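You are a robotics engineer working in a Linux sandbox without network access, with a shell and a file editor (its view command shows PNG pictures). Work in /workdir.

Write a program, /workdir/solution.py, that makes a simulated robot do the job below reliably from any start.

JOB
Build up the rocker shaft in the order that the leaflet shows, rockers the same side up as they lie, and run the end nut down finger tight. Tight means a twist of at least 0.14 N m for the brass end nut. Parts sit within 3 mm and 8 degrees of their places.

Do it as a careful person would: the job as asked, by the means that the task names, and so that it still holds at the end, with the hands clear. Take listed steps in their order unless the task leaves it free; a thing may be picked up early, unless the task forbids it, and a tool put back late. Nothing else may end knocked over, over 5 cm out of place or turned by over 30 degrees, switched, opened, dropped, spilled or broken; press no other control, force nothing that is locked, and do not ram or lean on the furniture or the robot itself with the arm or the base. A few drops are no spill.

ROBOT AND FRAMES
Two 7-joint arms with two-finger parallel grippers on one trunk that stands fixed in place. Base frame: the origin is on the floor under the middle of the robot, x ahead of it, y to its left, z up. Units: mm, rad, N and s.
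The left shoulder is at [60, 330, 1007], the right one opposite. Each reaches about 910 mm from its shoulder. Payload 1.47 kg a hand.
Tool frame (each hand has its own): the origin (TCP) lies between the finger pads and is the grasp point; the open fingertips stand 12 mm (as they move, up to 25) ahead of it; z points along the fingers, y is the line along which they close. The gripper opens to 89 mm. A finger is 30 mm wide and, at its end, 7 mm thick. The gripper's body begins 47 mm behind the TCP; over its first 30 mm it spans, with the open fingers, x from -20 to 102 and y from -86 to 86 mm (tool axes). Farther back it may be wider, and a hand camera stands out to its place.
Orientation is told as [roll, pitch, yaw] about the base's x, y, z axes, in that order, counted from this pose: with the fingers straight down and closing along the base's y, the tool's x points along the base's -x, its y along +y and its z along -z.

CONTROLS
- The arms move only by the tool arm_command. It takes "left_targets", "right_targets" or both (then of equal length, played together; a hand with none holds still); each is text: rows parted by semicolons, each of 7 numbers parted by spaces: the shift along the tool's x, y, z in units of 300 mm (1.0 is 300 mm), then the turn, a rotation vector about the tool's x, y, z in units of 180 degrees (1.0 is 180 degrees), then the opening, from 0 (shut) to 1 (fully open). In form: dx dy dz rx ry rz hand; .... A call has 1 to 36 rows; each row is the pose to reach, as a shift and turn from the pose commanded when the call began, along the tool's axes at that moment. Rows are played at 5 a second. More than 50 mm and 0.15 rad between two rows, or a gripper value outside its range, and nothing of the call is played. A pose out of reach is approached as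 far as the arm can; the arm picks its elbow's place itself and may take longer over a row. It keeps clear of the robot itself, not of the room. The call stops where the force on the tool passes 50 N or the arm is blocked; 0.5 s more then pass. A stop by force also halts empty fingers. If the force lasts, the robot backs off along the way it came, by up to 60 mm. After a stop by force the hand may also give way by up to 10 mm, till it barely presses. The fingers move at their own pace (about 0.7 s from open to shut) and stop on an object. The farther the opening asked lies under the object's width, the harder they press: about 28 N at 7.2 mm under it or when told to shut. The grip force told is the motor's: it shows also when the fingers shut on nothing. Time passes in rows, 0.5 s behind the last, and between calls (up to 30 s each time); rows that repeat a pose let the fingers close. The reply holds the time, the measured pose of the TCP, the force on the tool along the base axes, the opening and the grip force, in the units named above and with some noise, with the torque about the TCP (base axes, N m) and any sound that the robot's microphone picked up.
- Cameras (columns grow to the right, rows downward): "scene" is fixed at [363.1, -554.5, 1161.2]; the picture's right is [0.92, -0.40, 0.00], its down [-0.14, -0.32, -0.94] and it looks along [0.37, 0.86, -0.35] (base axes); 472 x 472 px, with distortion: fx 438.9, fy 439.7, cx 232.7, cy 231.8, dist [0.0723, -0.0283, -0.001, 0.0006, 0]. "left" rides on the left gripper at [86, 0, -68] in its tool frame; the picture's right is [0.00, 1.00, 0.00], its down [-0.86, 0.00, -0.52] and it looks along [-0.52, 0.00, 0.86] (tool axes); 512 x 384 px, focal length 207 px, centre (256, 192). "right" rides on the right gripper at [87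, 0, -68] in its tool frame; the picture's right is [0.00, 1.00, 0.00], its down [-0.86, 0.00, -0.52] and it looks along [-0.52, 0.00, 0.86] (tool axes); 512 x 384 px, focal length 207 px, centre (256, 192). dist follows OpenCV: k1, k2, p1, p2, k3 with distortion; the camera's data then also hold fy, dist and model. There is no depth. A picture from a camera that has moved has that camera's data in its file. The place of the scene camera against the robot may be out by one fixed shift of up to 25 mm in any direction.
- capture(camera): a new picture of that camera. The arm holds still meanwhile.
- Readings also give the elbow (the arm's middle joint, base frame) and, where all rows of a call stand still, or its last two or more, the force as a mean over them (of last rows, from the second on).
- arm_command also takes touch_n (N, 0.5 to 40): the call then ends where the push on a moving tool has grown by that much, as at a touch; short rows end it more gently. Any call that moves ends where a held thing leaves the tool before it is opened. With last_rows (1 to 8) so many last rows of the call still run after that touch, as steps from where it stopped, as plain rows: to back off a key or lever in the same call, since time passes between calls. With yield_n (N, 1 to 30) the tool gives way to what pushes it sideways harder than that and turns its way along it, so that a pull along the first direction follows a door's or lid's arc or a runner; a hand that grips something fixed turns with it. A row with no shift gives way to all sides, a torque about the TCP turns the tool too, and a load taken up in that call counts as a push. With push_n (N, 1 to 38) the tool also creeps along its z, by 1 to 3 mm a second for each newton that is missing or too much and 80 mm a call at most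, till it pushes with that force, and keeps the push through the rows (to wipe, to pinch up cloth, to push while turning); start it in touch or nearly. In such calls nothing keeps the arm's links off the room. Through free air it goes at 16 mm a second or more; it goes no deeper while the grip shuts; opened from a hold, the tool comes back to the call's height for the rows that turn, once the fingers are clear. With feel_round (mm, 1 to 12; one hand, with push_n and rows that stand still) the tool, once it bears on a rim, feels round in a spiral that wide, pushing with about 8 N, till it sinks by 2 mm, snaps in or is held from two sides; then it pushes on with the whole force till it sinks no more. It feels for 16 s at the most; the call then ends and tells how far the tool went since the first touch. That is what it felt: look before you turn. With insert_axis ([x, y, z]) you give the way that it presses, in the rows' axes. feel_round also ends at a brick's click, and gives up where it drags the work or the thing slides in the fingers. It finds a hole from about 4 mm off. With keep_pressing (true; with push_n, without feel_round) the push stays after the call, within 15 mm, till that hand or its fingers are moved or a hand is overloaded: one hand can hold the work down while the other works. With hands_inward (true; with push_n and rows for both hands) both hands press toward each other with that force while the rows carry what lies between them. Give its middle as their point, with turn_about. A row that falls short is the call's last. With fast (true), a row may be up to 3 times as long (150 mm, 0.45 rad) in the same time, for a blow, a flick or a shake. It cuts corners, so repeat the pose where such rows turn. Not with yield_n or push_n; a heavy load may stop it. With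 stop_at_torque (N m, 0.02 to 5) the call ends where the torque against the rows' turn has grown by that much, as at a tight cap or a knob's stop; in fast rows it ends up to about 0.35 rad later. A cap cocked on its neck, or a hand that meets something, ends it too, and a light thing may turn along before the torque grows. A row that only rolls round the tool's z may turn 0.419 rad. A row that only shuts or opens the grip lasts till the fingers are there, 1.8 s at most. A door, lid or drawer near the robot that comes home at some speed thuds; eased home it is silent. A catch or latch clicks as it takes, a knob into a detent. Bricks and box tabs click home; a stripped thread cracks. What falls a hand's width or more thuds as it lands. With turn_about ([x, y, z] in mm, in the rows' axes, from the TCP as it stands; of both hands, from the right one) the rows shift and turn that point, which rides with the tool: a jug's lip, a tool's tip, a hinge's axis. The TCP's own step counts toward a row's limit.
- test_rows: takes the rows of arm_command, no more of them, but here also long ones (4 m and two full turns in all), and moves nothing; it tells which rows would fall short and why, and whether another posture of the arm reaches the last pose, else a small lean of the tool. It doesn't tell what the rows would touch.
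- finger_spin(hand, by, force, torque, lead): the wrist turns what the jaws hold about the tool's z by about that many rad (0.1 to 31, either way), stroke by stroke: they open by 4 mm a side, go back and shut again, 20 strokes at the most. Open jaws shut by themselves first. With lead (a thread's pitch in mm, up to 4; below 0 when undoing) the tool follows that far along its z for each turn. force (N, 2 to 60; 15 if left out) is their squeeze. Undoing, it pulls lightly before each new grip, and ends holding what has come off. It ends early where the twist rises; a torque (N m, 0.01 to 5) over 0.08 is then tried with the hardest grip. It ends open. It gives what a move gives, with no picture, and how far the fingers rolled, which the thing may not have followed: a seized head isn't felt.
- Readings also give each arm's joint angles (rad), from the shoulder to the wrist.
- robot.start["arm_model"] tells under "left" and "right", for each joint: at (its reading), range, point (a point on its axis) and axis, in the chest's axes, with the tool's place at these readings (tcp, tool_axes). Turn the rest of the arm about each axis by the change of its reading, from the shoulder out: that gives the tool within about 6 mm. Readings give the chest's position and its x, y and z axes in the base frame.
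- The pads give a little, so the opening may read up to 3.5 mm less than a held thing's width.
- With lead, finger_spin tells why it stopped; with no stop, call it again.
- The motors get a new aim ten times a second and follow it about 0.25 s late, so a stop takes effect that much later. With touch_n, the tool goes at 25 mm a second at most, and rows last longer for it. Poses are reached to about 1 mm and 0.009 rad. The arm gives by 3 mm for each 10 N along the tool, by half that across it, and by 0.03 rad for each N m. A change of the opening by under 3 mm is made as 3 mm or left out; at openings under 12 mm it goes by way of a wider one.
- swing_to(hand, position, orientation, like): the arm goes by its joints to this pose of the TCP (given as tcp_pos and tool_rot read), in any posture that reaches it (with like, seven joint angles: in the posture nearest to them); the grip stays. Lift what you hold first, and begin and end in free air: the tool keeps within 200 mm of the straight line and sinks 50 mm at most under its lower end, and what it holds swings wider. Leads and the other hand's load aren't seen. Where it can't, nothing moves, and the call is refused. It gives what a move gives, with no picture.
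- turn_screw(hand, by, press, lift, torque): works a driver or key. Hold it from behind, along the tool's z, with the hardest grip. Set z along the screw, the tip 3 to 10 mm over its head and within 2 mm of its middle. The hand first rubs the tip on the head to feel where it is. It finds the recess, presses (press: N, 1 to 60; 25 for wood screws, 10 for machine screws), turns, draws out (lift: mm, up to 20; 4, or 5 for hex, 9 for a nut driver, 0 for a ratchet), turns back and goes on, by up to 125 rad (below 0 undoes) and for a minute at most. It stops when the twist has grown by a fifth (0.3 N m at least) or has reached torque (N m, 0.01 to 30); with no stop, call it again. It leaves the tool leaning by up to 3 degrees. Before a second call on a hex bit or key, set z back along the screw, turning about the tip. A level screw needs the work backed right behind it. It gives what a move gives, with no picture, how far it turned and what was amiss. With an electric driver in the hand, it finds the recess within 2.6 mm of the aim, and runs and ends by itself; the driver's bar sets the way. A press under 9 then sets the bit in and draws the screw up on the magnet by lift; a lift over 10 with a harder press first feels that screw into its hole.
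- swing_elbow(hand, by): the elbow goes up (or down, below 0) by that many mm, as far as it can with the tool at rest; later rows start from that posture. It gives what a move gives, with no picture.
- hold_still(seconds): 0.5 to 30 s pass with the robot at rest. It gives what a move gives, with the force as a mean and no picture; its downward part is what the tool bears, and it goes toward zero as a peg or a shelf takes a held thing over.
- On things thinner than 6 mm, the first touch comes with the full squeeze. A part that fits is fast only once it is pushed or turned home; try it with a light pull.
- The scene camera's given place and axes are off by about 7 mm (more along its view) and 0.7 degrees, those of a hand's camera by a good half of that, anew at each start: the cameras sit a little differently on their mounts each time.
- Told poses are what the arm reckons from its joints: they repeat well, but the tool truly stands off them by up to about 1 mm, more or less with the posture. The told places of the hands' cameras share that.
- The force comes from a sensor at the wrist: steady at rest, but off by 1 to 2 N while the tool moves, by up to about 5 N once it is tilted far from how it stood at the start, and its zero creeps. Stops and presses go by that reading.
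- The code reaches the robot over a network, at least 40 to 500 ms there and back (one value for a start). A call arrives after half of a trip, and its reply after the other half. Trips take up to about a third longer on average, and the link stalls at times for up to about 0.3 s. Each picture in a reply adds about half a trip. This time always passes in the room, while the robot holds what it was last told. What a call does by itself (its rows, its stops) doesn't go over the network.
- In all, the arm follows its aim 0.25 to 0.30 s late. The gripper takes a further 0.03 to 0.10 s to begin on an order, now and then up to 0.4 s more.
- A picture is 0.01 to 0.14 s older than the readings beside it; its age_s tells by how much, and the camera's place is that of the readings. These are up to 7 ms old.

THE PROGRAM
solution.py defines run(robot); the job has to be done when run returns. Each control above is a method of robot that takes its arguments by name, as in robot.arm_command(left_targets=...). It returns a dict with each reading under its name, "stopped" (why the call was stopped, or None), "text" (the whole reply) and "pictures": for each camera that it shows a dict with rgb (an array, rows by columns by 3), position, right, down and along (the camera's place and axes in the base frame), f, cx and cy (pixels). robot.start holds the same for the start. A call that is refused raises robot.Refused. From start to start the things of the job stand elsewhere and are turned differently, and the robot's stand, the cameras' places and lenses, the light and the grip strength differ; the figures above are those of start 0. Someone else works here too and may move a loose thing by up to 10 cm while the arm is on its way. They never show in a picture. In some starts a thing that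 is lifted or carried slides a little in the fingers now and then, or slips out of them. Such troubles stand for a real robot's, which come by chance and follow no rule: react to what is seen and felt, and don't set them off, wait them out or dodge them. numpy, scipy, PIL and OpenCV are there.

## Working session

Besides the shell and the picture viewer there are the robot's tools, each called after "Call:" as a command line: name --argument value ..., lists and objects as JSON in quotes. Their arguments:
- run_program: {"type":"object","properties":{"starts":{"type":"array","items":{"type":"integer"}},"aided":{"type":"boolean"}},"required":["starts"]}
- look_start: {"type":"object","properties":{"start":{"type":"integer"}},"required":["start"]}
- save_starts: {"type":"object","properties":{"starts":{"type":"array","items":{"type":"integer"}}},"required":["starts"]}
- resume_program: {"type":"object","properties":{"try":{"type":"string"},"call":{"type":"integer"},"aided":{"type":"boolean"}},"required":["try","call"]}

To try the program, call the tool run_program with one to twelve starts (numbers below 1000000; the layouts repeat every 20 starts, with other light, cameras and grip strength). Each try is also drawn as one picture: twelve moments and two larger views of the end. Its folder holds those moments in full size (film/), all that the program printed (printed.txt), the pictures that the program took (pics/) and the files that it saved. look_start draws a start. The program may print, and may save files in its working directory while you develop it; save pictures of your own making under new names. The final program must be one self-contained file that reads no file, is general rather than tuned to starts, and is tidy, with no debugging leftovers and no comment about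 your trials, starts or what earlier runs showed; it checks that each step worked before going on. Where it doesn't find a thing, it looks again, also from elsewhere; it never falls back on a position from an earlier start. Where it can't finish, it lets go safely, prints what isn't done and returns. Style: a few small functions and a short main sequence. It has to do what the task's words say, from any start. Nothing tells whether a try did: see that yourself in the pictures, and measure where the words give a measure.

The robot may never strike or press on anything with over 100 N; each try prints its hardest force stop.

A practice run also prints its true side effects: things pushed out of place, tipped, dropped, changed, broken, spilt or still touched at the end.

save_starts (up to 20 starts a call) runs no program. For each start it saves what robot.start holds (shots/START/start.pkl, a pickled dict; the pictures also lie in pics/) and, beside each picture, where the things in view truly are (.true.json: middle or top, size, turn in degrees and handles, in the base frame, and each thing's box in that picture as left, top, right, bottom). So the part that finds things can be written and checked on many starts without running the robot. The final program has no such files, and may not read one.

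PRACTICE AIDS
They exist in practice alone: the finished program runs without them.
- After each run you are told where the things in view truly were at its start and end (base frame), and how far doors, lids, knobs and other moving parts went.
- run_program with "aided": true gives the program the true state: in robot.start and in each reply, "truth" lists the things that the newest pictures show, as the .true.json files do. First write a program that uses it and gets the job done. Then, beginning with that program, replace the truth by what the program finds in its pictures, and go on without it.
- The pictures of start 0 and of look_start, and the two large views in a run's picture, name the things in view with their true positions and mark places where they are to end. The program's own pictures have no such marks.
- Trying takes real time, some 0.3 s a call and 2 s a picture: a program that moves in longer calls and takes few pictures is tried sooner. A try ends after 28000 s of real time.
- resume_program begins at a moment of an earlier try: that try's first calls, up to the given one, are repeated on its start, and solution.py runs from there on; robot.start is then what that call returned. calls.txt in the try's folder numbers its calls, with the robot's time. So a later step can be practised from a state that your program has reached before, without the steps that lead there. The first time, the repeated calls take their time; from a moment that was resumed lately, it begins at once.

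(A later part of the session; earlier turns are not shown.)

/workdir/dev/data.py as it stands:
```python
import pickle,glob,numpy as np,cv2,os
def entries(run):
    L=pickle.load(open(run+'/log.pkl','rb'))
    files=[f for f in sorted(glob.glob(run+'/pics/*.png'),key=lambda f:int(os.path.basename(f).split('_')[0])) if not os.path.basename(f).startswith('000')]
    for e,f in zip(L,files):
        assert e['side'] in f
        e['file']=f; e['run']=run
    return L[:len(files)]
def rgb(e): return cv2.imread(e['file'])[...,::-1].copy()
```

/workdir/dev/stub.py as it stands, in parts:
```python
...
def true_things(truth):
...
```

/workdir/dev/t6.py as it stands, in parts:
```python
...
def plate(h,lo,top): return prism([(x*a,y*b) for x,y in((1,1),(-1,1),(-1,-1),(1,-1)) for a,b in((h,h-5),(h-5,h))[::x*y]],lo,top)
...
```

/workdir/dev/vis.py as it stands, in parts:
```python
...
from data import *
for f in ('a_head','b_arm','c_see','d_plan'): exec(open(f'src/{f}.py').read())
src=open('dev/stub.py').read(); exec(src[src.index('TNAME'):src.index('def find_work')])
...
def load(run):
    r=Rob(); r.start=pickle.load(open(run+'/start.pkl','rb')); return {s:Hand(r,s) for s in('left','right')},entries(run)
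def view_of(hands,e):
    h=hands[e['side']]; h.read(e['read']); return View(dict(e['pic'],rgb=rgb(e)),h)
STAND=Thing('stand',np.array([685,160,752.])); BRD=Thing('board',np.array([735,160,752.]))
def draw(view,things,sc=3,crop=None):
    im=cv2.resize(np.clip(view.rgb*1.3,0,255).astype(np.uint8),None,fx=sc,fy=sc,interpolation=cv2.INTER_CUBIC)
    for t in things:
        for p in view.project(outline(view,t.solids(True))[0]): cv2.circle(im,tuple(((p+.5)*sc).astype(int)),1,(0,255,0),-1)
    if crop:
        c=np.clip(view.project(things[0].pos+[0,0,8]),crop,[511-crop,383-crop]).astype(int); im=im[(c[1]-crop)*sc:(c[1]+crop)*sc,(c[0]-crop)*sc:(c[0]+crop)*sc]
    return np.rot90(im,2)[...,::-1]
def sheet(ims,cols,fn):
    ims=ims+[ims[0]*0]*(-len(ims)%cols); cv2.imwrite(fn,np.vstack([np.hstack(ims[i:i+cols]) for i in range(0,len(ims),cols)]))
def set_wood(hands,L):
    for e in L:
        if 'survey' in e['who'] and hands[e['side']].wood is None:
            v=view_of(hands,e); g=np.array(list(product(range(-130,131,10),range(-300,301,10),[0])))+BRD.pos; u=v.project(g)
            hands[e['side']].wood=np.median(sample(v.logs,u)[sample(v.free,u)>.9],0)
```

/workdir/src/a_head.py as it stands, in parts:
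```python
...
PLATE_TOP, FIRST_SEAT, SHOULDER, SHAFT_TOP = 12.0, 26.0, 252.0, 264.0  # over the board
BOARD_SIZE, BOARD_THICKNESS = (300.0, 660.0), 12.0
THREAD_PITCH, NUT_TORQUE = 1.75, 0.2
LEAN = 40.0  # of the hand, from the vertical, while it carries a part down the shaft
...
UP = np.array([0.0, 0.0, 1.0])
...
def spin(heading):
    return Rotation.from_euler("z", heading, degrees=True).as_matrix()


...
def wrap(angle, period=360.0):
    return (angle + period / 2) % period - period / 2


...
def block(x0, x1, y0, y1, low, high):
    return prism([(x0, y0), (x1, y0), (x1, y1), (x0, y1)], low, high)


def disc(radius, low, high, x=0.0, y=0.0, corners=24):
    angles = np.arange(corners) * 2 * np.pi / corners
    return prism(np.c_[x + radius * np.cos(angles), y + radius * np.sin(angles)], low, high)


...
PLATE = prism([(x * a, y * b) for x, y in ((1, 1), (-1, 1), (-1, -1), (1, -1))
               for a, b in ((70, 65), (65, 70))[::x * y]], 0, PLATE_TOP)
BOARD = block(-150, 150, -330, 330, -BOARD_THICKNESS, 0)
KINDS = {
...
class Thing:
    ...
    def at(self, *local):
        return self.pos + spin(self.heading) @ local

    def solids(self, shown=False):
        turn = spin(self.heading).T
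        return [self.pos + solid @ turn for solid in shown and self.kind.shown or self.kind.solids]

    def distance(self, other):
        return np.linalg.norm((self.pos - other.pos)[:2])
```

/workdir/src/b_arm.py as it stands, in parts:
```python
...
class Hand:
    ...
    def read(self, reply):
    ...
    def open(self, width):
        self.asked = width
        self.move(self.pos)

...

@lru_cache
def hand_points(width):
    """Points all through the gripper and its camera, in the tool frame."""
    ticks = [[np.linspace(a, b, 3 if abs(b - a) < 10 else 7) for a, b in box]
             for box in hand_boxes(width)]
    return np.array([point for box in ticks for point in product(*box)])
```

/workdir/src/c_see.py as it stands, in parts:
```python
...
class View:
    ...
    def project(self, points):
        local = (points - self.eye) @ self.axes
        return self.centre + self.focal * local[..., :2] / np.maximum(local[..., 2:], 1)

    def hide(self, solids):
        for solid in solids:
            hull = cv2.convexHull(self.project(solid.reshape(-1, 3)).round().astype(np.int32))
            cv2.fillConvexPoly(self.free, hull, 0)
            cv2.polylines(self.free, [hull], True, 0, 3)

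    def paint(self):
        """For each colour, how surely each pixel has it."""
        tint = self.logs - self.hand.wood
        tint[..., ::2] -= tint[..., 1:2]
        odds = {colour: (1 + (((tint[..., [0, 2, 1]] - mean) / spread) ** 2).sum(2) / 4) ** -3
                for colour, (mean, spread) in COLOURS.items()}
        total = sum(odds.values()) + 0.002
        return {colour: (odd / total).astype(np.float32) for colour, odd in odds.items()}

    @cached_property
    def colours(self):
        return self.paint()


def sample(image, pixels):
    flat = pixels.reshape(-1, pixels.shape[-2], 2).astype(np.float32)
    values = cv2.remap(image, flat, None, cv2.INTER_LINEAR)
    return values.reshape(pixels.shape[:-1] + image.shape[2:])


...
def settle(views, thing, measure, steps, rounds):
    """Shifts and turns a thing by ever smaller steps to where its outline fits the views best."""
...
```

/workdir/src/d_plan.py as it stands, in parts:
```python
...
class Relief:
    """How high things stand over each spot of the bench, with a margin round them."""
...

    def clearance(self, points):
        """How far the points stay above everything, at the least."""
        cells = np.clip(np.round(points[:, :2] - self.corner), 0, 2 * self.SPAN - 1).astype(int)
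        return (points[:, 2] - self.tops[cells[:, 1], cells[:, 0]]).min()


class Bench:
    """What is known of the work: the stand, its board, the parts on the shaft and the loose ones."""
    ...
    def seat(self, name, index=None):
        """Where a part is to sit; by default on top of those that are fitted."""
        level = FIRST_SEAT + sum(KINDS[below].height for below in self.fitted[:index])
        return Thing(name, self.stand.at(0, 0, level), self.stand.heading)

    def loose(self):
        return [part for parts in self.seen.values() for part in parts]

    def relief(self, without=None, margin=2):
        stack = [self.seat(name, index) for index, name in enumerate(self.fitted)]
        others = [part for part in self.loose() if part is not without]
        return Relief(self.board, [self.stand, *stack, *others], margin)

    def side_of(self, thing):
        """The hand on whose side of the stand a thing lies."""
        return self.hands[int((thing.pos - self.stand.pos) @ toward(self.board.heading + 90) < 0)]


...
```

View /workdir/start0/pics/000_scene.png

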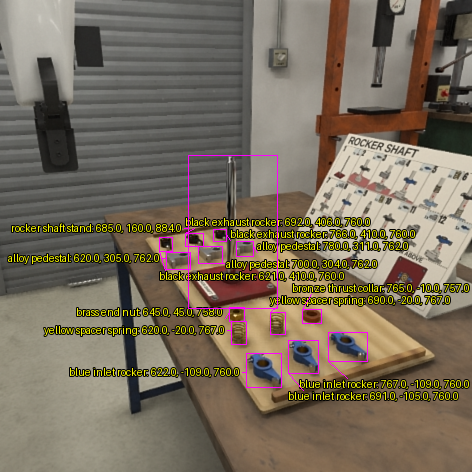

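```bash
cd /workdir; cat > dev/u1.py <<'EOF'
exec(open('dev/vis.py').read())
ims=[]
for run in ['runs/009_start6','runs/009_start7','runs/009_start10','runs/009_start12']:
    hands,L=load(run)
    print(run,[(e['n'],e['who'],e['side']) for e in L])
    for e in L[:2]:
        v=view_of(hands,e); ims.append(np.rot90(rgb(e),2)[...,::-1].copy())
sheet(ims,4,'v/a.png')
EOF
python dev/u1.py
```

```text
runs/009_start6 [(3, 'find_work', 'left'), (4, 'find_work', 'right')]
runs/009_start7 [(3, 'find_work', 'left'), (4, 'find_work', 'right')]
runs/009_start10 [(3, 'find_work', 'left'), (4, 'find_work', 'right'), (6, 'survey', 'right')]
runs/009_start12 [(3, 'find_work', 'left'), (4, 'find_work', 'right'), (6, 'survey', 'right')]
```

View /workdir/v/a.png

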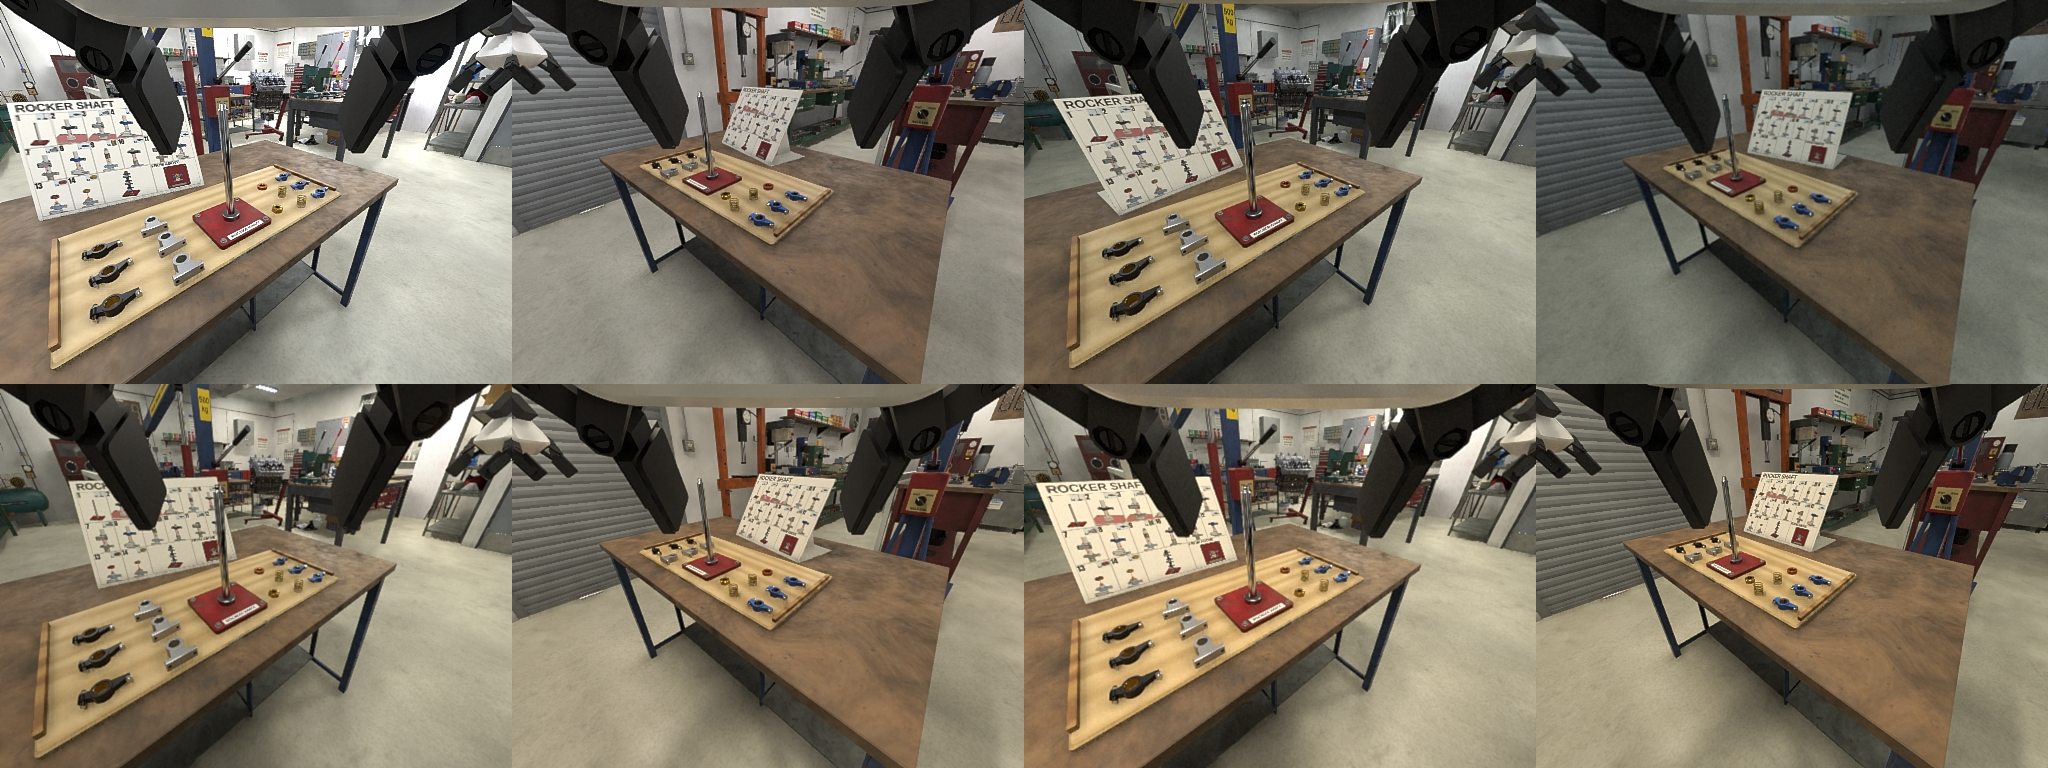

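```bash
cd /workdir; cat > src/c2_find.py <<'EOF'
def best_fit(views, guesses, steps=(2, 2, 0, 4)):
    """The guess that fits the thing's colour best, set onto the edges in the views."""
    rough = max((settle(views, guess, colour_step, steps, 3) for guess in guesses),
                key=lambda thing: thing.score)
    fine = settle(views, rough, edge_step, np.multiply(steps, 0.25), 3)
    return replace(fine, score=settle(views, fine, colour_step, (0, 0, 0, 0), 1).score)


def red_patches(view):
    """The ways from the camera to the larger red patches in its picture."""
    red = (view.logs[..., 0] - view.logs[..., 1:].max(2) > 0.42) & (view.free > 0)
    red = cv2.morphologyEx(red.astype(np.uint8), cv2.MORPH_CLOSE, np.ones((7, 7), np.uint8))
    stats, middles = cv2.connectedComponentsWithStats(red)[2:]
    rays = [view.axes @ np.r_[middle - view.centre, view.focal]
            for middle in middles[1:][stats[1:, cv2.CC_STAT_AREA] > 150]]
    return [ray / np.linalg.norm(ray) for ray in rays]


def find_stand(views):
    """The stand, from its red plate in two pictures taken from different places."""
    found = []
    for rays in product(*map(red_patches, views)):
        ranges = np.linalg.lstsq(np.c_[rays[0], -rays[1]], views[1].eye - views[0].eye)[0]
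        a, b = (view.eye + ray * length for view, ray, length in zip(views, rays, ranges))
        if np.linalg.norm(a - b) < 30 and 150 < min(ranges) and max(ranges) < 1100:
            found.append((a + b) / 2 - PLATE_TOP * UP)
    stands = []
    for pos in found:
        for view in views:
            view.learn_wood(pos)
        guesses = [Thing("stand", pos, heading) for heading in range(0, 90, 15)]
        stands.append(best_fit(views, guesses, (5, 5, 5, 4)))
    stand = max(stands, key=lambda thing: thing.score, default=None)
    if stand is None or stand.score < 0.3:
        return None
    for view in views:
        view.learn_wood(stand.pos)

    def label_brightness(thing):
        label = np.array([thing.at(x, y, PLATE_TOP) for x in (-58, -52) for y in range(-30, 31, 5)])
        return sum(sample(view.logs, view.project(label)).mean() for view in views)

    return max((replace(stand, heading=wrap(stand.heading + 90 * k)) for k in range(4)), key=label_brightness)


def find_board(views, stand):
    """The board under the stand, its x axis pointing away from the robot."""
    ticks = np.arange(-600, 601, 3.0)
    spots = stand.pos + np.dstack(np.meshgrid(ticks, ticks, 0.0))
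    wood = np.max([sample(view.colours["wood"], view.project(spots)) for view in views], 0)
    wood[np.linalg.norm(spots - stand.pos, axis=2) < 70] = 1
    patches = cv2.connectedComponents(cv2.erode((wood > 0.7).astype(np.uint8), np.ones((3, 3))))[1]
    middle, size, heading = cv2.minAreaRect(spots[patches == patches[200, 200]][:, :2].astype(np.float32))
    board = Thing("board", np.r_[middle, stand.pos[2]], wrap(heading + 90 * (size[0] > size[1]), 180))
    return best_fit(views, [board], (8, 8, 0, 2))
EOF
python - <<'EOF'
import re
s=open('/workdir/src/c_see.py').read()
s=s.replace('''    def paint(self):
        """For each colour, how surely each pixel has it."""''','''    def learn_wood(self, middle):
        """Takes the board's colour from round the stand's plate."""
        pixels = self.project(middle + np.vstack([disc(r, 0, 0, corners=60)[0] for r in (100, 115, 130)]))
        self.hand.wood = np.median(sample(self.logs, pixels)[sample(self.free, pixels) > 0.9], 0)
        self.__dict__.pop("colours", None)

    @cached_property
    def colours(self):
        """For each colour, how surely each pixel has it."""''')
s=s.replace('''
    @cached_property
    def colours(self):
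        return self.paint()
''','')
open('/workdir/src/c_see.py','w').write(s)
s=open('/workdir/src/a_head.py').read()
s=s.replace("THREAD_PITCH, NUT_TORQUE = 1.75","THREAD_PITCH, NUT_TORQUE = 1.5")
s=s.replace("[::x * y]], 0, PLATE_TOP)","[::x * y]], 0, PLATE_TOP - 1)")
s=s.replace("BOARD = block(-150, 150, -330, 330, -BOARD_THICKNESS, 0)","BOARD = block(-150, 150, -330, 330, -8, 0)")
open('/workdir/src/a_head.py','w').write(s)
s=open('/workdir/dev/vis.py').read()
s=s.replace("('a_head','b_arm','c_see','d_plan')","('a_head','b_arm','c_see','c2_find','d_plan')")
open('/workdir/dev/vis.py','w').write(s)
EOF
cat > dev/u2.py <<'EOF'
exec(open('dev/vis.py').read())
ims=[]
for run in sorted(glob.glob('runs/00[89]*')):
    hands,L=load(run)
    V=[view_of(hands,e) for e in L if 'find_work' in e['who']][:2]
    t=time.time()
    print(run,[len(red_patches(v)) for v in V],end=' ')
    st=find_stand(V)
    if st is None: print('none'); continue
    b=find_board(V,st)
    print(st.pos-STAND.pos,'%.1f %.2f'%(st.heading,st.score),b.pos-BRD.pos,'%.1f %.2f'%(b.heading,b.score),'t%.1f'%(time.time()-t),hands['left'].chain.points[0],hands['left'].wood)
EOF
python dev/u2.py
```

```text
runs/008_start0 [5, 4] [ 4.98 -0.05 -2.25] 0.2 0.53 [-34.02  -9.05  -2.25] 39.2 0.06 t0.6 [  59.9  330.  1007. ] [5.16 5.03 4.71]
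runs/008_start3 [4, 7] none
runs/009_start10 [6, 6] [ 0.55  5.66 -3.25] 0.0 0.37 [ 2.83 -1.3  -3.25] -0.0 0.40 t1.3 [  60.   329.8 1007. ] [5.24 5.08 4.72]
runs/009_start11 [3, 5] [ 2.61 -1.06 -0.91] 0.0 0.33 [ 4.04  1.48 -0.91] -0.0 0.41 t0.5 [  59.9  329.9 1007. ] [5.07 4.94 4.62]
runs/009_start12 [6, 4] [ 8.97 -5.11 -7.84] 0.0 0.32 [ 9.97  5.39 -7.84] -0.2 0.37 t0.7 [  60.   329.9 1007. ] [5.41 5.22 4.83]
runs/009_start13 [4, 6] [-8.19 -1.12 -3.02] 0.0 0.38 [ 5.99  2.99 -3.02] 0.0 0.25 t0.9 [  59.9  330.  1006.9] [5.29 5.16 4.87]
runs/009_start6 [5, 4] [ 3.87 -1.74 -1.06] 0.5 0.43 [ 4.99  0.08 -1.06] 0.5 0.42 t0.3 [  59.9  329.9 1007.1] [5.4  5.27 5.01]
runs/009_start7 [5, 6] [ 2.75 -3.59 -0.49] 0.0 0.39 [ 4.25 -1.09 -0.49] 0.1 0.44 t0.7 [  60.   330.  1006.8] [5.19 5.05 4.73]
runs/009_start8 [3, 7] [ 1.29 -1.6  -3.57] -0.5 0.36 [ 9.48  1.42 -3.57] -0.3 0.29 t0.7 [  60.1  330.1 1007.1] [4.82 4.71 4.47]
runs/009_start9 [5, 4] [10.   -6.11 -5.55] -0.5 0.37 [12.    4.89 -5.55] -0.2 0.37 t0.9 [  60.  330. 1007.] [5.13 4.99 4.69]
```

```bash
cd /workdir; cat > dev/u3.py <<'EOF'
exec(open('dev/vis.py').read())
PAL={'wood':(220,190,130),'bench':(100,70,50),'grey':(200,200,255),'black':(255,0,255),'blue':(0,80,255),'brass':(255,255,0),'bronze':(255,120,0),'red':(255,0,0)}
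def paint(v): return np.rot90(sum(v.colours[c][...,None]*np.array(PAL[c]) for c in PAL).astype(np.uint8),2)[...,::-1]
if __name__=='__main__':
  ims=[]
  for run in ['runs/008_start0','runs/008_start3','runs/009_start12']:
    hands,L=load(run)
    V=[view_of(hands,e) for e in L if 'find_work' in e['who']][:2]
    for v in V:
        v.learn_wood(STAND.pos); ims+=[draw(v,[STAND,BRD],1),paint(v)]
        pts=np.array([STAND.at(x,y,12) for x in(-40,-30,30,50) for y in(-40,-30,30,40)]); t=sample(v.logs,v.project(pts))-v.hand.wood
        print(np.median(t[:,0]-t[:,1]),np.median(t[:,2]-t[:,1]),np.median(t[:,1]),v.hand.wood, settle([v],STAND,colour_step,(0,0,0,0),1).score)
  sheet(ims,4,'v/a.png')
EOF
python dev/u3.py
```

```text
0.61571586 0.28211296 -0.92631793 [5.16 5.03 4.71] 0.47075003385543823
0.45807362 0.28319597 -0.7810476 [5.22 5.08 4.76] 0.40535134077072144
0.63361573 0.30389547 -0.984931 [5.09 5.01 4.69] 0.4146568179130554
-0.16831112 0.41154718 -4.8437457 [5.01 4.84 4.43] 0.22982241213321686
0.6244159 0.2834742 -1.0129087 [5.41 5.21 4.82] 0.3351536691188812
0.5923066 0.25973082 -0.9501734 [5.35 5.15 4.76] 0.344843327999115
```

View /workdir/v/a.png

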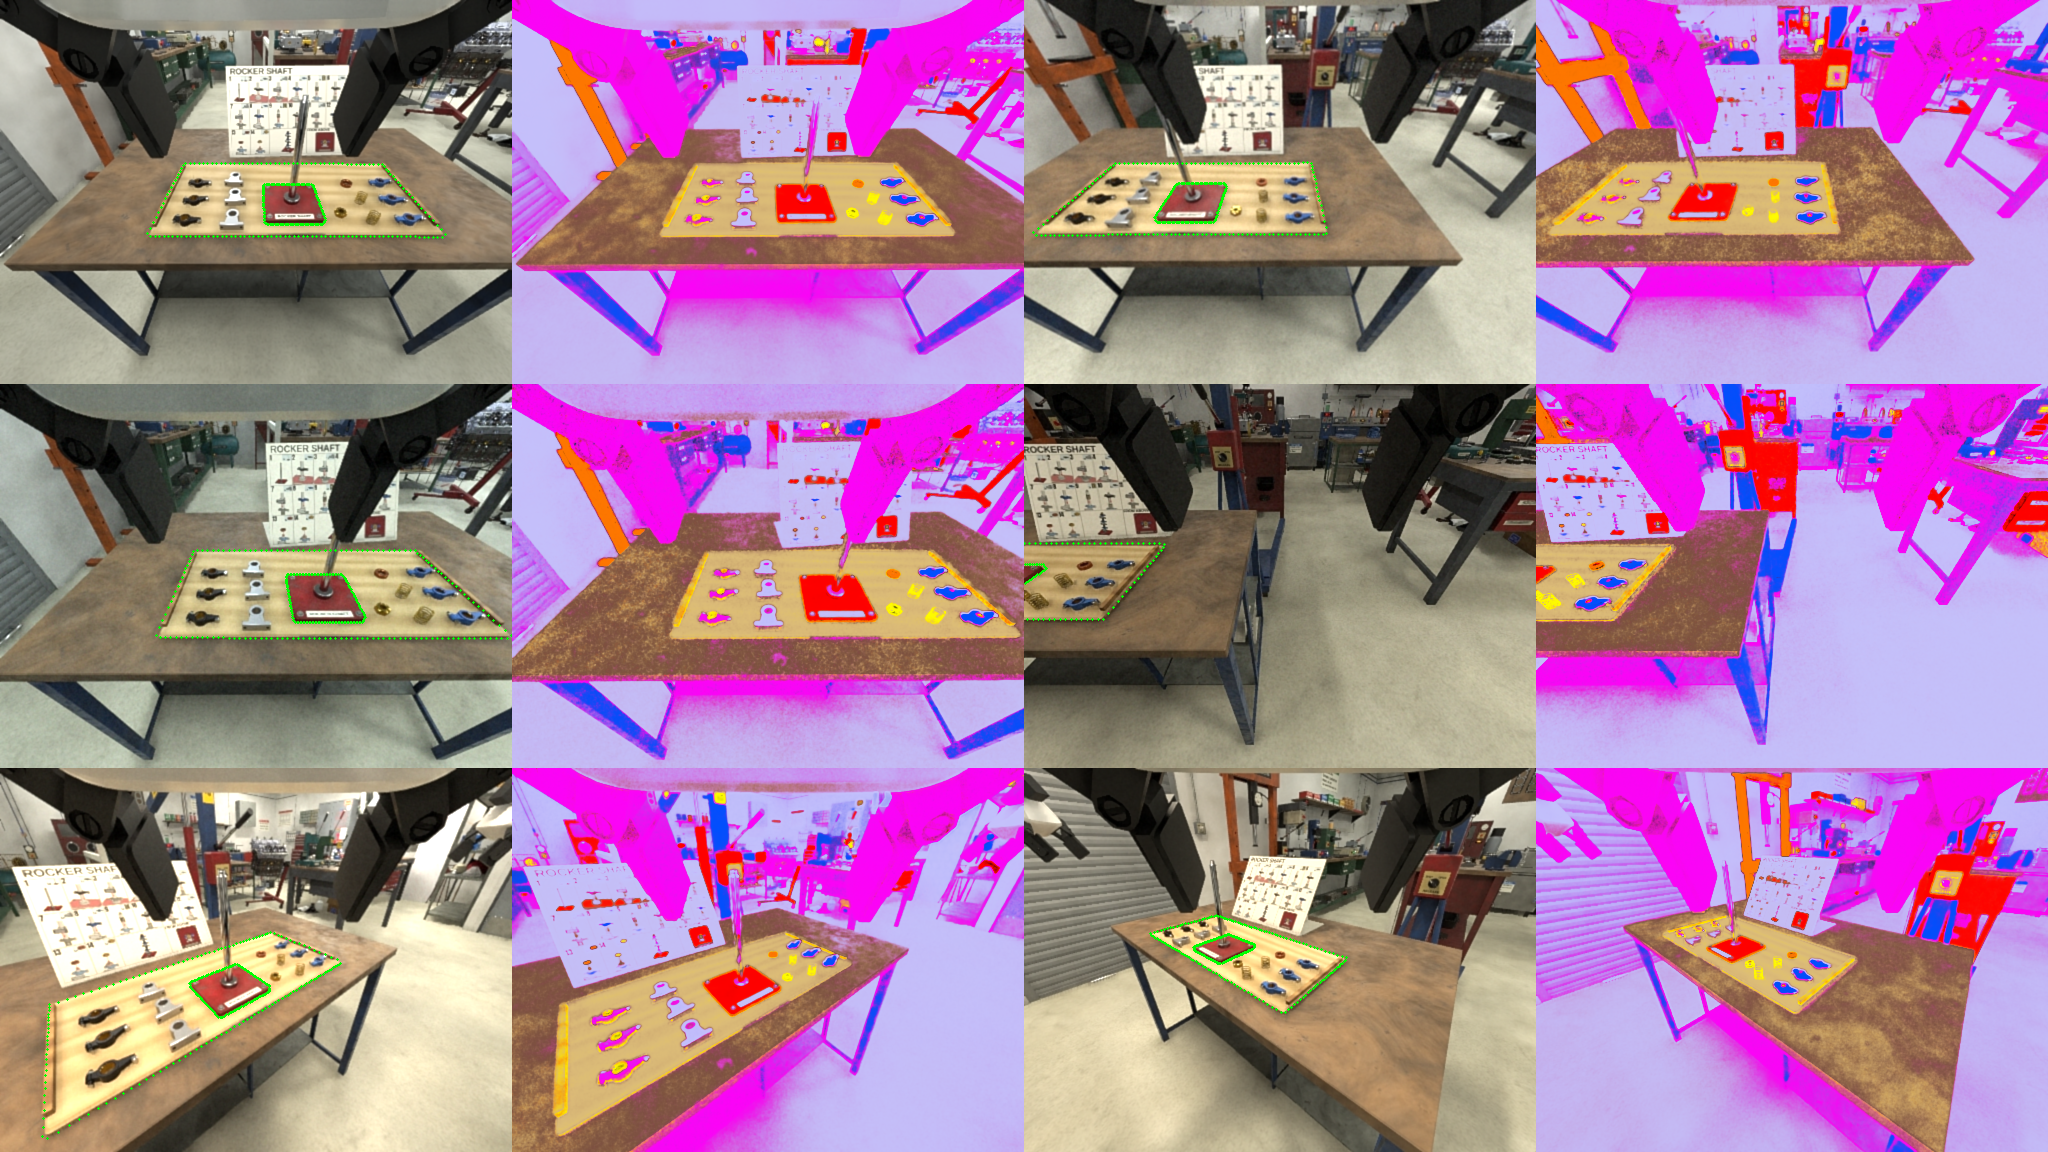

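```bash
cd /workdir; python - <<'EOF'
s=open('/workdir/src/c2_find.py').read()
s=s.replace("np.multiply(steps, 0.25), 3)","np.multiply(steps, 0.4), 4)")
s+='''

@lru_cache
def templates(name, cell):
    """For each heading, weights that are high on a part's footprint and low round it."""
    kind, found = KINDS[name], {}
    for heading in range(0, int(kind.period) or 1, 15):
        mask = np.zeros((51, 51), np.uint8)
        for solid in Thing(name, np.zeros(3), heading).solids(shown=True):
            cv2.fillConvexPoly(mask, np.round(solid[0, :, :2] / cell + 25).astype(np.int32), 1)
        ring = cv2.dilate(mask, np.ones((9, 9), np.uint8)) - cv2.dilate(mask, np.ones((3, 3), np.uint8))
        found[heading] = np.float32(mask / mask.sum() - ring / ring.sum())
    return found


def guess_parts(view, name, spots, cell, count):
    """The likeliest places for parts of a kind on a grid of spots."""
    pixels = view.project(spots + KINDS[name].height / 2 * UP)
    colour = sample(view.colours[KINDS[name].colour] * view.free, pixels)
    headings = list(templates(name, cell))
    scores = np.array([cv2.filter2D(colour, -1, templates(name, cell)[heading]) for heading in headings])
    best = scores.max(0)
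    for _ in range(count):
        row, column = np.unravel_index(best.argmax(), best.shape)
        if best[row, column] < 0.15:
            return
        cv2.circle(best, (int(column), int(row)), int(22 / cell), 0, -1)
        heading = headings[scores[:, row, column].argmax()]
        yield Thing(name, spots[row, column], heading, scores[:, row, column].max())


def find_parts(view, bench):
    """The loose parts on and round the board."""
    view.hide(solid for thing in bench.stack() for solid in thing.solids())
    view.hide(bench.stand.solids()[1:])
    grid = np.dstack(np.meshgrid(np.arange(-250, 191, 2.0), np.arange(-430, 431, 2.0), 0.0))
    spots = bench.ground(bench.board.pos + grid @ spin(bench.board.heading).T)
    found = []
    for name in sorted(set(ORDER + ["nut"])):
        for guess in guess_parts(view, name, spots, 2.0, 6):
            found.append(replace(fit_one(view, guess), ))
    found.sort(key=lambda part: -part.score)
    return found


def fit_one(view, guess):
    turned = replace(guess, heading=guess.heading + 180)
    return best_fit([view], [guess, turned] if guess.kind.period == 360 else [guess])
'''
open('/workdir/src/c2_find.py','w').write(s)
s=open('/workdir/src/d_plan.py').read()
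s=s.replace('''    def clearance(self, points):
        """How far the points stay above everything, at the least."""
        cells = np.clip(np.round(points[:, :2] - self.corner), 0, 2 * self.SPAN - 1).astype(int)
        return (points[:, 2] - self.tops[cells[:, 1], cells[:, 0]]).min()
''','''    def under(self, points):
        cells = np.clip(np.round(points[..., :2] - self.corner), 0, 2 * self.SPAN - 1).astype(int)
        return self.tops[cells[..., 1], cells[..., 0]]

    def clearance(self, points):
        """How far the points stay above everything, at the least."""
        return (points[:, 2] - self.under(points)).min()
''')
s=s.replace('''    def relief(self, without=None, margin=2):
        stack = [self.seat(name, index) for index, name in enumerate(self.fitted)]
        others = [part for part in self.loose() if part is not without]
        return Relief(self.board, [self.stand, *stack, *others], margin)
''','''    def stack(self):
        return [self.seat(name, index) for index, name in enumerate(self.fitted)]

    def relief(self, without=None, margin=2):
        others = [part for part in self.loose() if part is not without]
        return Relief(self.board, [self.stand, *self.stack(), *others], margin)

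    def ground(self, spots):
        """The spots, set down on the bench, the board or the stand's plate."""
        tops = np.minimum(Relief(self.board, [self.stand], 0).under(spots), self.stand.pos[2] + PLATE_TOP)
        return np.concatenate([spots[..., :2], tops[..., None]], -1)
''')
open('/workdir/src/d_plan.py','w').write(s)
EOF
python dev/u2.py
cat > dev/u4.py <<'EOF'
exec(open('dev/vis.py').read())
from collections import defaultdict
good=defaultdict(list); bad=defaultdict(list)
for run in sys.argv[1:]:
    hands,L=load(run); set_wood(hands,L)
    b=Bench(list(hands.values()),STAND,BRD)
    for e in L:
        if 'survey' not in e['who']: continue
        v=view_of(hands,e); b.fitted=e['fitted']; t0=time.time()
        F=find_parts(v,b); T=[t for t in true_things(e['truth']) if t.name!='stand' and t.distance(STAND)>20]
        for t in T:
            if b.side_of(t) is not v.hand: continue
            m=[f for f in F if f.name==t.name and f.distance(t)<8]
            if not m: print('MISSED',run,e['n'],t.name,t.pos); continue
            f=m[0]; good[t.name].append((f.score,f.distance(t),abs(wrap(f.heading-t.heading,t.kind.period or 1e-9))))
        for f in F:
            if b.side_of(f) is v.hand and not any(f.name==t.name and f.distance(t)<8 for t in T):
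                near=[t.name for t in T if t.distance(f)<25]
                bad[f.name,tuple(near)].append((round(f.score,2),run[-6:],e['n'],f.pos.round().tolist()))
print('t',time.time()-t0)
for k,g in good.items(): g=np.array(g); print(k,len(g),'score',np.percentile(g[:,0],[0,10,50]),'d',np.percentile(g[:,1],[50,100]),'h',np.percentile(g[:,2],[50,90,100]))
for k,g in bad.items(): print('BAD',k,len(g),sorted(g)[::-1][:2])
EOF
python dev/u4.py runs/008_start0 runs/008_start3 runs/009_start8
```

```text
runs/008_start0 [5, 4] [ 4.11 -0.12 -1.62] 0.0 0.51 [-36.69   2.68  -1.62] 42.6 0.05 t0.7 [  59.9  330.  1007. ] [5.16 5.03 4.71]
runs/008_start3 [4, 7] none
runs/009_start10 [6, 6] [ 0.48  3.04 -2.94] 0.0 0.37 [ 2.78  1.46 -2.94] 0.0 0.41 t1.5 [  60.   329.8 1007. ] [5.24 5.08 4.71]
runs/009_start11 [3, 5] [1.23 0.56 0.09] 0.2 0.32 [3.43 1.76 0.09] 0.1 0.40 t0.5 [  59.9  329.9 1007. ] [5.07 4.94 4.61]
runs/009_start12 [6, 4] [ 6.34 -3.8  -5.59] 0.0 0.31 [ 7.53  4.11 -5.59] -0.3 0.36 t0.8 [  60.   329.9 1007. ] [5.41 5.22 4.83]
runs/009_start13 [4, 6] [-8.26 -1.31 -2.96] 0.0 0.38 [ 6.25  2.71 -2.96] 0.1 0.25 t1.0 [  59.9  330.  1006.9] [5.29 5.16 4.87]
runs/009_start6 [5, 4] [ 1.25 -1.12  0.31] 0.6 0.42 [3.45 0.08 0.31] 0.5 0.43 t0.3 [  59.9  329.9 1007.1] [5.39 5.26 5.  ]
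runs/009_start7 [5, 6] [ 0.13 -2.9   1.39] -0.2 0.38 [ 2.53 -1.9   1.39] 0.0 0.42 t0.8 [  60.   330.  1006.8] [5.19 5.05 4.72]
runs/009_start8 [3, 7] [-1.09 -0.47 -0.7 ] -0.2 0.35 [ 7.34 -0.32 -0.7 ] -0.4 0.29 t0.9 [  60.1  330.1 1007.1] [4.83 4.71 4.48]
runs/009_start9 [5, 4] [ 4.06 -0.92  0.76] -0.2 0.35 [5.82 2.29 0.76] -0.3 0.39 t1.0 [  60.  330. 1007.] [5.14 4.99 4.7 ]
t 0.48857855796813965
blue rocker 42 score [0.73 0.77 0.8 ] d [1.66 3.07] h [0.6 1.2 2.4]
spring 28 score [0.73 0.82 0.84] d [1.78 2.97] h [0. 0. 0.]
collar 23 score [0.87 0.88 0.91] d [2.33 3.97] h [0. 0. 0.]
nut 26 score [0.79 0.8  0.82] d [1.99 3.94] h [0.8 1.7 2.2]
black rocker 44 score [0.38 0.45 0.49] d [2.25 3.81] h [0.4  1.14 1.2 ]
pedestal 54 score [0.71 0.76 0.78] d [2.59 4.39] h [0.6 1.2 1.8]
BAD ('nut', ('spring',)) 28 [(np.float64(0.71), 'start8', 76, [692.0, -14.0, 752.0]), (np.float64(0.7), 'start8', 6, [623.0, -16.0, 752.0])]
BAD ('spring', ('nut',)) 26 [(np.float64(0.53), 'start8', 6, [644.0, 38.0, 752.0]), (np.float64(0.5), 'start8', 232, [648.0, 36.0, 752.0])]
BAD ('blue rocker', ()) 41 [(np.float64(0.26), 'start8', 10, [701.0, -125.0, 752.0]), (np.float64(0.25), 'start8', 232, [775.0, -80.0, 752.0])]
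BAD ('blue rocker', ('blue rocker',)) 35 [(np.float64(0.26), 'start3', 50, [632.0, -127.0, 752.0]), (np.float64(0.25), 'start8', 8, [618.0, -126.0, 752.0])]
BAD ('black rocker', ()) 109 [(np.float64(0.25), 'start8', 8, [510.0, -95.0, 740.0]), (np.float64(0.24), 'start3', 68, [488.0, -134.0, 740.0])]
BAD ('pedestal', ()) 139 [(np.float64(0.38), 'start8', 19, [608.0, 288.0, 752.0]), (np.float64(0.38), 'start8', 19, [603.0, 319.0, 752.0])]
BAD ('collar', ()) 3 [(np.float64(0.24), 'start3', 143, [736.0, 98.0, 752.0]), (np.float64(0.19), 'start0', 10, [736.0, 228.0, 763.0])]
BAD ('black rocker', ('black rocker',)) 18 [(np.float64(0.19), 'start0', 87, [755.0, 396.0, 752.0]), (np.float64(0.17), 'start8', 187, [772.0, 429.0, 752.0])]
BAD ('spring', ()) 26 [(np.float64(0.16), 'start3', 125, [832.0, -168.0, 764.0]), (np.float64(0.15), 'start3', 143, [832.0, -170.0, 764.0])]
BAD ('nut', ()) 16 [(np.float64(0.11), 'start3', 238, [840.0, -160.0, 764.0]), (np.float64(0.11), 'start3', 203, [840.0, -162.0, 764.0])]
BAD ('spring', ('black rocker',)) 2 [(np.float64(0.14), 'start8', 187, [779.0, 406.0, 752.0]), (np.float64(0.11), 'start0', 163, [780.0, 407.0, 752.0])]
BAD ('nut', ('black rocker',)) 1 [(np.float64(0.2), 'start8', 13, [765.0, 416.0, 752.0])]
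```

```bash
cd /workdir; cat dev/track.py; for r in 008_start0 008_start3 009_start8; do python dev/track.py runs/$r | cut -c1-200; done; grep -n "feel_down" runs/009_start8/printed.txt | cut -c1-170 | head -20
```

```text
import pickle,sys
L=pickle.load(open(sys.argv[1]+'/log.pkl','rb'))
last={}
for e in L:
    if not e['truth']: continue
    ch=[]
    for t in e['truth']:
        c=t['centre']
        if abs(c[0]-685)<20 and abs(c[1]-160)<15:
            k=(t['name'][:5],round(c[2]/4)*4 if 'brass' not in t['name'] else 0)
            if last.get(k)!=t['yaw']: ch.append('%s%d:%d'%(k[0][:3],k[1],t['yaw']+90)); last[k]=t['yaw']
    if ch: print(e['n'],e['who'],ch)
2 _run_module_as_main>_run_code>find_work ['roc884:0']
27 _run_module_as_main>_run_code>inspect ['bla784:-1']
45 _run_module_as_main>_run_code>inspect ['all804:1']
65 _run_module_as_main>_run_code>inspect ['blu824:0']
83 _run_module_as_main>_run_code>inspect ['yel844:1']
103 _run_module_as_main>_run_code>inspect ['bla868:-1']
122 _run_module_as_main>_run_code>inspect ['all888:-1']
141 _run_module_as_main>_run_code>inspect ['blu904:0']
159 _run_module_as_main>_run_code>inspect ['yel928:0']
179 _run_module_as_main>_run_code>inspect ['bla952:1']
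200 _run_module_as_main>_run_code>inspect ['all968:-1']
219 _run_module_as_main>_run_code>inspect ['all888:0', 'blu984:1', 'all968:1']
237 _run_module_as_main>_run_code>inspect ['blu904:1', 'bro1000:0']
253 _run_module_as_main>_run_code>fit_nut>nut_test ['bra0:0']
257 _run_module_as_main>_run_code>fit_nut>nut_test ['bra0:-68']
259 _run_module_as_main>_run_code>fit_nut>nut_test ['bra0:61']
261 _run_module_as_main>_run_code>fit_nut>nut_test ['bra0:7']
263 _run_module_as_main>_run_code>fit_nut>nut_test ['bra0:3']
2 _run_module_as_main>_run_code>find_work ['roc884:0']
27 _run_module_as_main>_run_code>inspect ['bla784:-1']
46 _run_module_as_main>_run_code>inspect ['all804:0']
65 _run_module_as_main>_run_code>inspect ['blu824:-2']
84 _run_module_as_main>_run_code>inspect ['yel844:0']
103 _run_module_as_main>_run_code>inspect ['bla868:0']
121 _run_module_as_main>_run_code>inspect ['all888:0']
140 _run_module_as_main>_run_code>inspect ['blu904:-1']
158 _run_module_as_main>_run_code>inspect ['yel928:0']
177 _run_module_as_main>_run_code>inspect ['bla952:-1']
199 _run_module_as_main>_run_code>inspect ['all968:0']
218 _run_module_as_main>_run_code>inspect ['blu984:0']
235 _run_module_as_main>_run_code>inspect ['bro1000:0']
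251 _run_module_as_main>_run_code>fit_nut>nut_test ['bra0:0']
255 _run_module_as_main>_run_code>fit_nut>nut_test ['bra0:-67']
257 _run_module_as_main>_run_code>fit_nut>nut_test ['bra0:62']
259 _run_module_as_main>_run_code>fit_nut>nut_test ['bra0:5']
261 _run_module_as_main>_run_code>fit_nut>nut_test ['bra0:3']
3 find_work ['roc884:0']
34 inspect ['bla784:-3']
72 inspect ['all804:-1']
91 inspect ['blu824:-2']
109 inspect ['yel844:0']
128 inspect ['bla868:0']
146 inspect ['all888:0']
165 inspect ['blu904:-2']
183 inspect ['yel928:0']
202 inspect ['bla952:-1']
228 inspect ['all968:-1']
247 inspect ['blu984:-3']
264 inspect ['bro1000:0']
280 fit_nut>nut_test ['bra0:0']
305 fit_nut>nut_test ['bla868:-2', 'all888:-3', 'blu984:-5', 'yel844:-2', 'all968:-4', 'blu904:-3', 'yel928:-8', 'bla952:-6', 'blu824:-4', 'bro1000:11', 'bra0:261']
207:   #198 t356 slide_on>feel_down l arm_c p[682.8, 166.7, 971.7] w27.3 F[1.3, -0.2, -0.3] q[-0.0, 0.4, 0.1, 1.7, 0.8, 0.9, 1.6] stopped in row 1 (left hand): it sank an
234:   #224 t406 slide_on>feel_down l arm_c p[676.9, 160.5, 987.7] w28.8 F[-0.6, 0.1, 1.1] q[0.3, 0.2, -0.1, 2.0, -0.6, 0.3, -2.4] stopped in row 1 (left hand): it sank a
254:   #243 t445 slide_on>feel_down r arm_c p[682.4, 152.9, 1008.3] w27.5 F[0.5, 1.1, 1.8] q[0.5, 0.8, 0.1, 1.1, 0.5, 0.7, 2.3] stopped in row 1 (right hand): it sank and
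338:   #303 t540 fit_nut>nut_test>feel_down l arm_c p[686.0, 159.0, 1040.2] w26.0 F[-1.6, 0.1, 1.3] q[0.3, 0.7, -0.1, 0.8, 0.1, 1.6, 2.3] stopped in row 1 (left hand): it
```

```bash
cd /workdir; cat > dev/u5.py <<'EOF'
exec(open('dev/vis.py').read())
from collections import defaultdict
rng=np.random.default_rng(0)
ims=[]
for run in sys.argv[1:]:
    hands,L=load(run); set_wood(hands,L); print(run)
    b=Bench(list(hands.values()),STAND,BRD)
    for e in L:
        T=true_things(e['truth'])
        if 'pick_up' in e['who']:
            v=view_of(hands,e); n,p,h=e['things']['part']; g=Thing(n,p+np.r_[rng.normal(0,2,2),0],h+rng.normal(0,2))
            f=best_fit([v],[g]); hd=np.degrees(np.arctan2(-v.hand.axes[1,0],-v.hand.axes[0,0]))
            d=spin(hd).T@(f.pos-p)
            alt={'nut':'spring','spring':'nut'}.get(n)
            off=[best_fit([v],[replace(g,pos=g.pos+o)]).score for o in([18,0,0],[0,18,0],[-18,0,0],[0,-18,0])]
            print(' pick',e['side'][0],'%-12s hd%4.0f d%s h%5.1f s%.2f off%.2f'%(n,hd,d[:2],wrap(f.heading-h,f.kind.period or 1e-9),f.score,max(off)), '%.2f'%best_fit([v],[replace(g,name=alt)]).score if alt else '')
        if 'inspect' in e['who']:
            v=view_of(hands,e); n,p,h=e['things']['seat']; t=[t for t in T if t.name==n and np.linalg.norm(t.pos-p)<8][0]
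            v.hide([p+disc(9,KINDS[n].height,SHAFT_TOP-(p[2]-752))])
            G=[Thing(n,p,k) for k in range(0,int(KINDS[n].period) or 1,15)]
            f=best_fit([v],G,(1,1,0,4)); hd=np.degrees(np.arctan2(-v.hand.axes[1,0],-v.hand.axes[0,0]))
            d=spin(hd).T@(f.pos-p)
            nxt=max(best_fit([v],[replace(g,pos=g.pos+[0,0,0]) for g in G if abs(wrap(g.heading))>40],(1,1,0,4)).score,0) if len(G)>5 else 0
            print(' seat',e['side'][0],'%-12s hd%4.0f d%s h%5.1f s%.2f other%.2f'%(n,hd,d[:2],wrap(f.heading-t.heading,f.kind.period or 1e-9),f.score,nxt))
            ims.append(draw(v,[f],2,60))
sheet(ims,12,'v/a.png')
EOF
python dev/u5.py runs/008_start0 runs/008_start3 runs/009_start8
```

```text
runs/008_start0
 pick l black rocker hd -74 d[-1.1 -1.5] h -0.1 s0.29 off0.25 
 seat l black rocker hd -68 d[-1.69 -0.19] h -0.2 s0.30 other0.25
 pick l pedestal     hd -90 d[-1.43  0.51] h -1.7 s0.70 off0.15 
 seat l pedestal     hd -90 d[-1.4  -0.45] h -1.4 s0.72 other0.24
 pick r blue rocker  hd  72 d[-0.36 -0.54] h  0.6 s0.63 off0.22 
 seat r blue rocker  hd  68 d[ 0.68 -1.29] h -0.4 s0.70 other0.50
 pick r spring       hd  60 d[ 1.44 -0.98] h -0.0 s0.61 off0.15 0.35
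 seat r spring       hd  60 d[-0.96 -0.04] h  0.0 s0.62 other0.00
 pick l black rocker hd -60 d[-0.25 -1.53] h -0.1 s0.28 off0.09 
 seat l black rocker hd -68 d[-0.13 -0.97] h  0.4 s0.29 other0.23
 pick l pedestal     hd -86 d[-1.66  0.75] h -1.8 s0.73 off0.15 
 seat l pedestal     hd -90 d[-2.95  0.37] h  0.4 s0.63 other0.21
 pick r blue rocker  hd  60 d[ 0.39 -0.5 ] h  0.3 s0.61 off0.19 
 seat r blue rocker  hd  68 d[ 0.32 -2.13] h  1.4 s0.68 other0.51
 pick r spring       hd  60 d[ 1.74 -0.88] h  0.0 s0.70 off0.33 0.34
 seat r spring       hd  60 d[ 2.12 -0.28] h  0.0 s0.76 other0.00
 pick l black rocker hd -72 d[-1.47 -1.3 ] h  0.3 s0.26 off0.24 
 seat l black rocker hd -68 d[-1.11 -1.  ] h -0.4 s0.35 other0.27
 pick l pedestal     hd  -5 d[ 0.68 -0.26] h -0.6 s0.71 off0.12 
 seat l pedestal     hd  -0 d[-1.25  0.09] h  0.6 s0.55 other0.24
 pick r blue rocker  hd  73 d[-0.13 -0.65] h  0.7 s0.63 off0.23 
 seat r blue rocker  hd  68 d[ 0.9  -1.04] h  0.2 s0.68 other0.48
 pick r collar       hd  60 d[ 0.85 -1.22] h  0.0 s0.85 off0.07 
 seat r collar       hd  60 d[ 0.5  -0.86] h  0.0 s0.71 other0.00
 pick l nut          hd -60 d[-1.16  0.08] h  0.6 s0.71 off0.07 0.42
runs/008_start3
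 pick l black rocker hd -74 d[ 0.29 -1.24] h  0.0 s0.28 off0.19 
 seat l black rocker hd -68 d[ 1.42 -0.63] h -0.8 s0.29 other0.25
 pick l pedestal     hd -90 d[0.24 0.79] h -1.9 s0.74 off0.15 
 seat l pedestal     hd -90 d[-0.3 -0.3] h -1.0 s0.69 other0.26
 pick r blue rocker  hd  72 d[-1.    1.18] h  1.7 s0.65 off0.24 
 seat r blue rocker  hd  68 d[-0.82 -0.38] h  1.8 s0.68 other0.51
 pick r spring       hd  60 d[-0.17  0.36] h  0.0 s0.69 off0.11 0.45
 seat r spring       hd  60 d[-0.24 -0.19] h  0.0 s0.75 other0.00
 pick l black rocker hd -60 d[ 0.56 -1.04] h -0.3 s0.30 off0.20 
 seat l black rocker hd -68 d[ 0.47 -0.57] h -0.8 s0.32 other0.25
 pick l pedestal     hd -86 d[-0.    1.23] h -1.9 s0.76 off0.20 
 seat l pedestal     hd -90 d[-0.25  0.1 ] h -0.6 s0.67 other0.23
 pick r blue rocker  hd  60 d[-0.86  1.13] h  1.3 s0.64 off0.22 
 seat r blue rocker  hd  68 d[-0.83  0.31] h  1.2 s0.72 other0.52
 pick r spring       hd  60 d[-0.18  0.44] h  0.0 s0.75 off0.22 0.47
 seat r spring       hd  60 d[-0.11  0.28] h  0.0 s0.76 other0.00
 pick l black rocker hd -72 d[ 0.47 -1.3 ] h -0.1 s0.24 off0.20 
 seat l black rocker hd -68 d[-0.03 -0.2 ] h -0.4 s0.36 other0.30
 pick l pedestal     hd  -5 d[ 0.67 -1.21] h -0.3 s0.73 off0.19 
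 seat l pedestal     hd  -0 d[-1.09 -0.81] h  0.8 s0.44 other0.16
 pick r blue rocker  hd  73 d[-0.86  0.79] h  1.4 s0.67 off0.23 
 seat r blue rocker  hd  68 d[-0.79 -0.32] h  0.8 s0.72 other0.51
 pick r collar       hd  60 d[-0.9   0.28] h -0.0 s0.89 off0.07 
 seat r collar       hd  60 d[-0.69  0.29] h  0.0 s0.74 other0.00
 pick l nut          hd -60 d[-0.24 -0.26] h  1.3 s0.74 off0.13 0.47
runs/009_start8
 pick l black rocker hd -74 d[-0.17 -0.58] h -0.4 s0.27 off0.17 
 seat l black rocker hd -68 d[-0.47 -0.24] h -0.6 s0.29 other0.21
 pick l pedestal     hd -90 d[-0.36  2.33] h -1.0 s0.72 off0.14 
 pick l pedestal     hd -20 d[-0.42  0.12] h -0.6 s0.72 off0.17 
 seat l pedestal     hd  -0 d[-1.45 -0.55] h -0.2 s0.56 other0.25
 pick r blue rocker  hd  72 d[ 0.53 -0.03] h  0.8 s0.67 off0.24 
 seat r blue rocker  hd  68 d[ 1.07 -1.29] h  0.6 s0.69 other0.52
 pick r spring       hd  60 d[ 1.47 -1.26] h -0.0 s0.61 off0.23 0.40
 seat r spring       hd  60 d[ 0.73 -0.96] h  0.0 s0.73 other0.00
 pick l black rocker hd -60 d[-0.41 -0.31] h -0.5 s0.23 off0.16 
 seat l black rocker hd -69 d[ 0.14 -0.32] h -1.2 s0.29 other0.22
 pick l pedestal     hd -86 d[-0.53  1.46] h -2.3 s0.73 off0.13 
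 seat l pedestal     hd -90 d[-1.95  0.51] h -0.8 s0.65 other0.22
 pick r blue rocker  hd  60 d[ 0.23 -0.79] h  0.6 s0.66 off0.19 
 seat r blue rocker  hd  68 d[ 0.32 -1.98] h  1.0 s0.70 other0.54
 pick r spring       hd  60 d[ 2.08 -1.31] h  0.0 s0.67 off0.13 0.38
 seat r spring       hd  60 d[ 2.16 -0.55] h  0.0 s0.77 other0.00
 pick l black rocker hd -72 d[-0.3 -0.7] h -0.6 s0.22 off0.19 
 seat l black rocker hd -68 d[-0.34  0.35] h -0.6 s0.35 other0.28
 pick l pedestal     hd  -5 d[ 0.23 -0.31] h -0.8 s0.71 off0.19 
 seat l pedestal     hd   0 d[-2.3 -0.1] h -0.4 s0.50 other0.23
 pick r blue rocker  hd  73 d[ 0.76 -0.62] h  1.0 s0.69 off0.26 
 seat r blue rocker  hd  68 d[ 0.47 -1.16] h  1.4 s0.70 other0.51
 pick r collar       hd  60 d[ 0.99 -1.15] h -0.0 s0.86 off0.12 
 seat r collar       hd  60 d[ 0.74 -1.07] h  0.0 s0.71 other0.00
 pick l nut          hd -60 d[-1.24 -0.38] h -0.7 s0.68 off0.12 0.37
```

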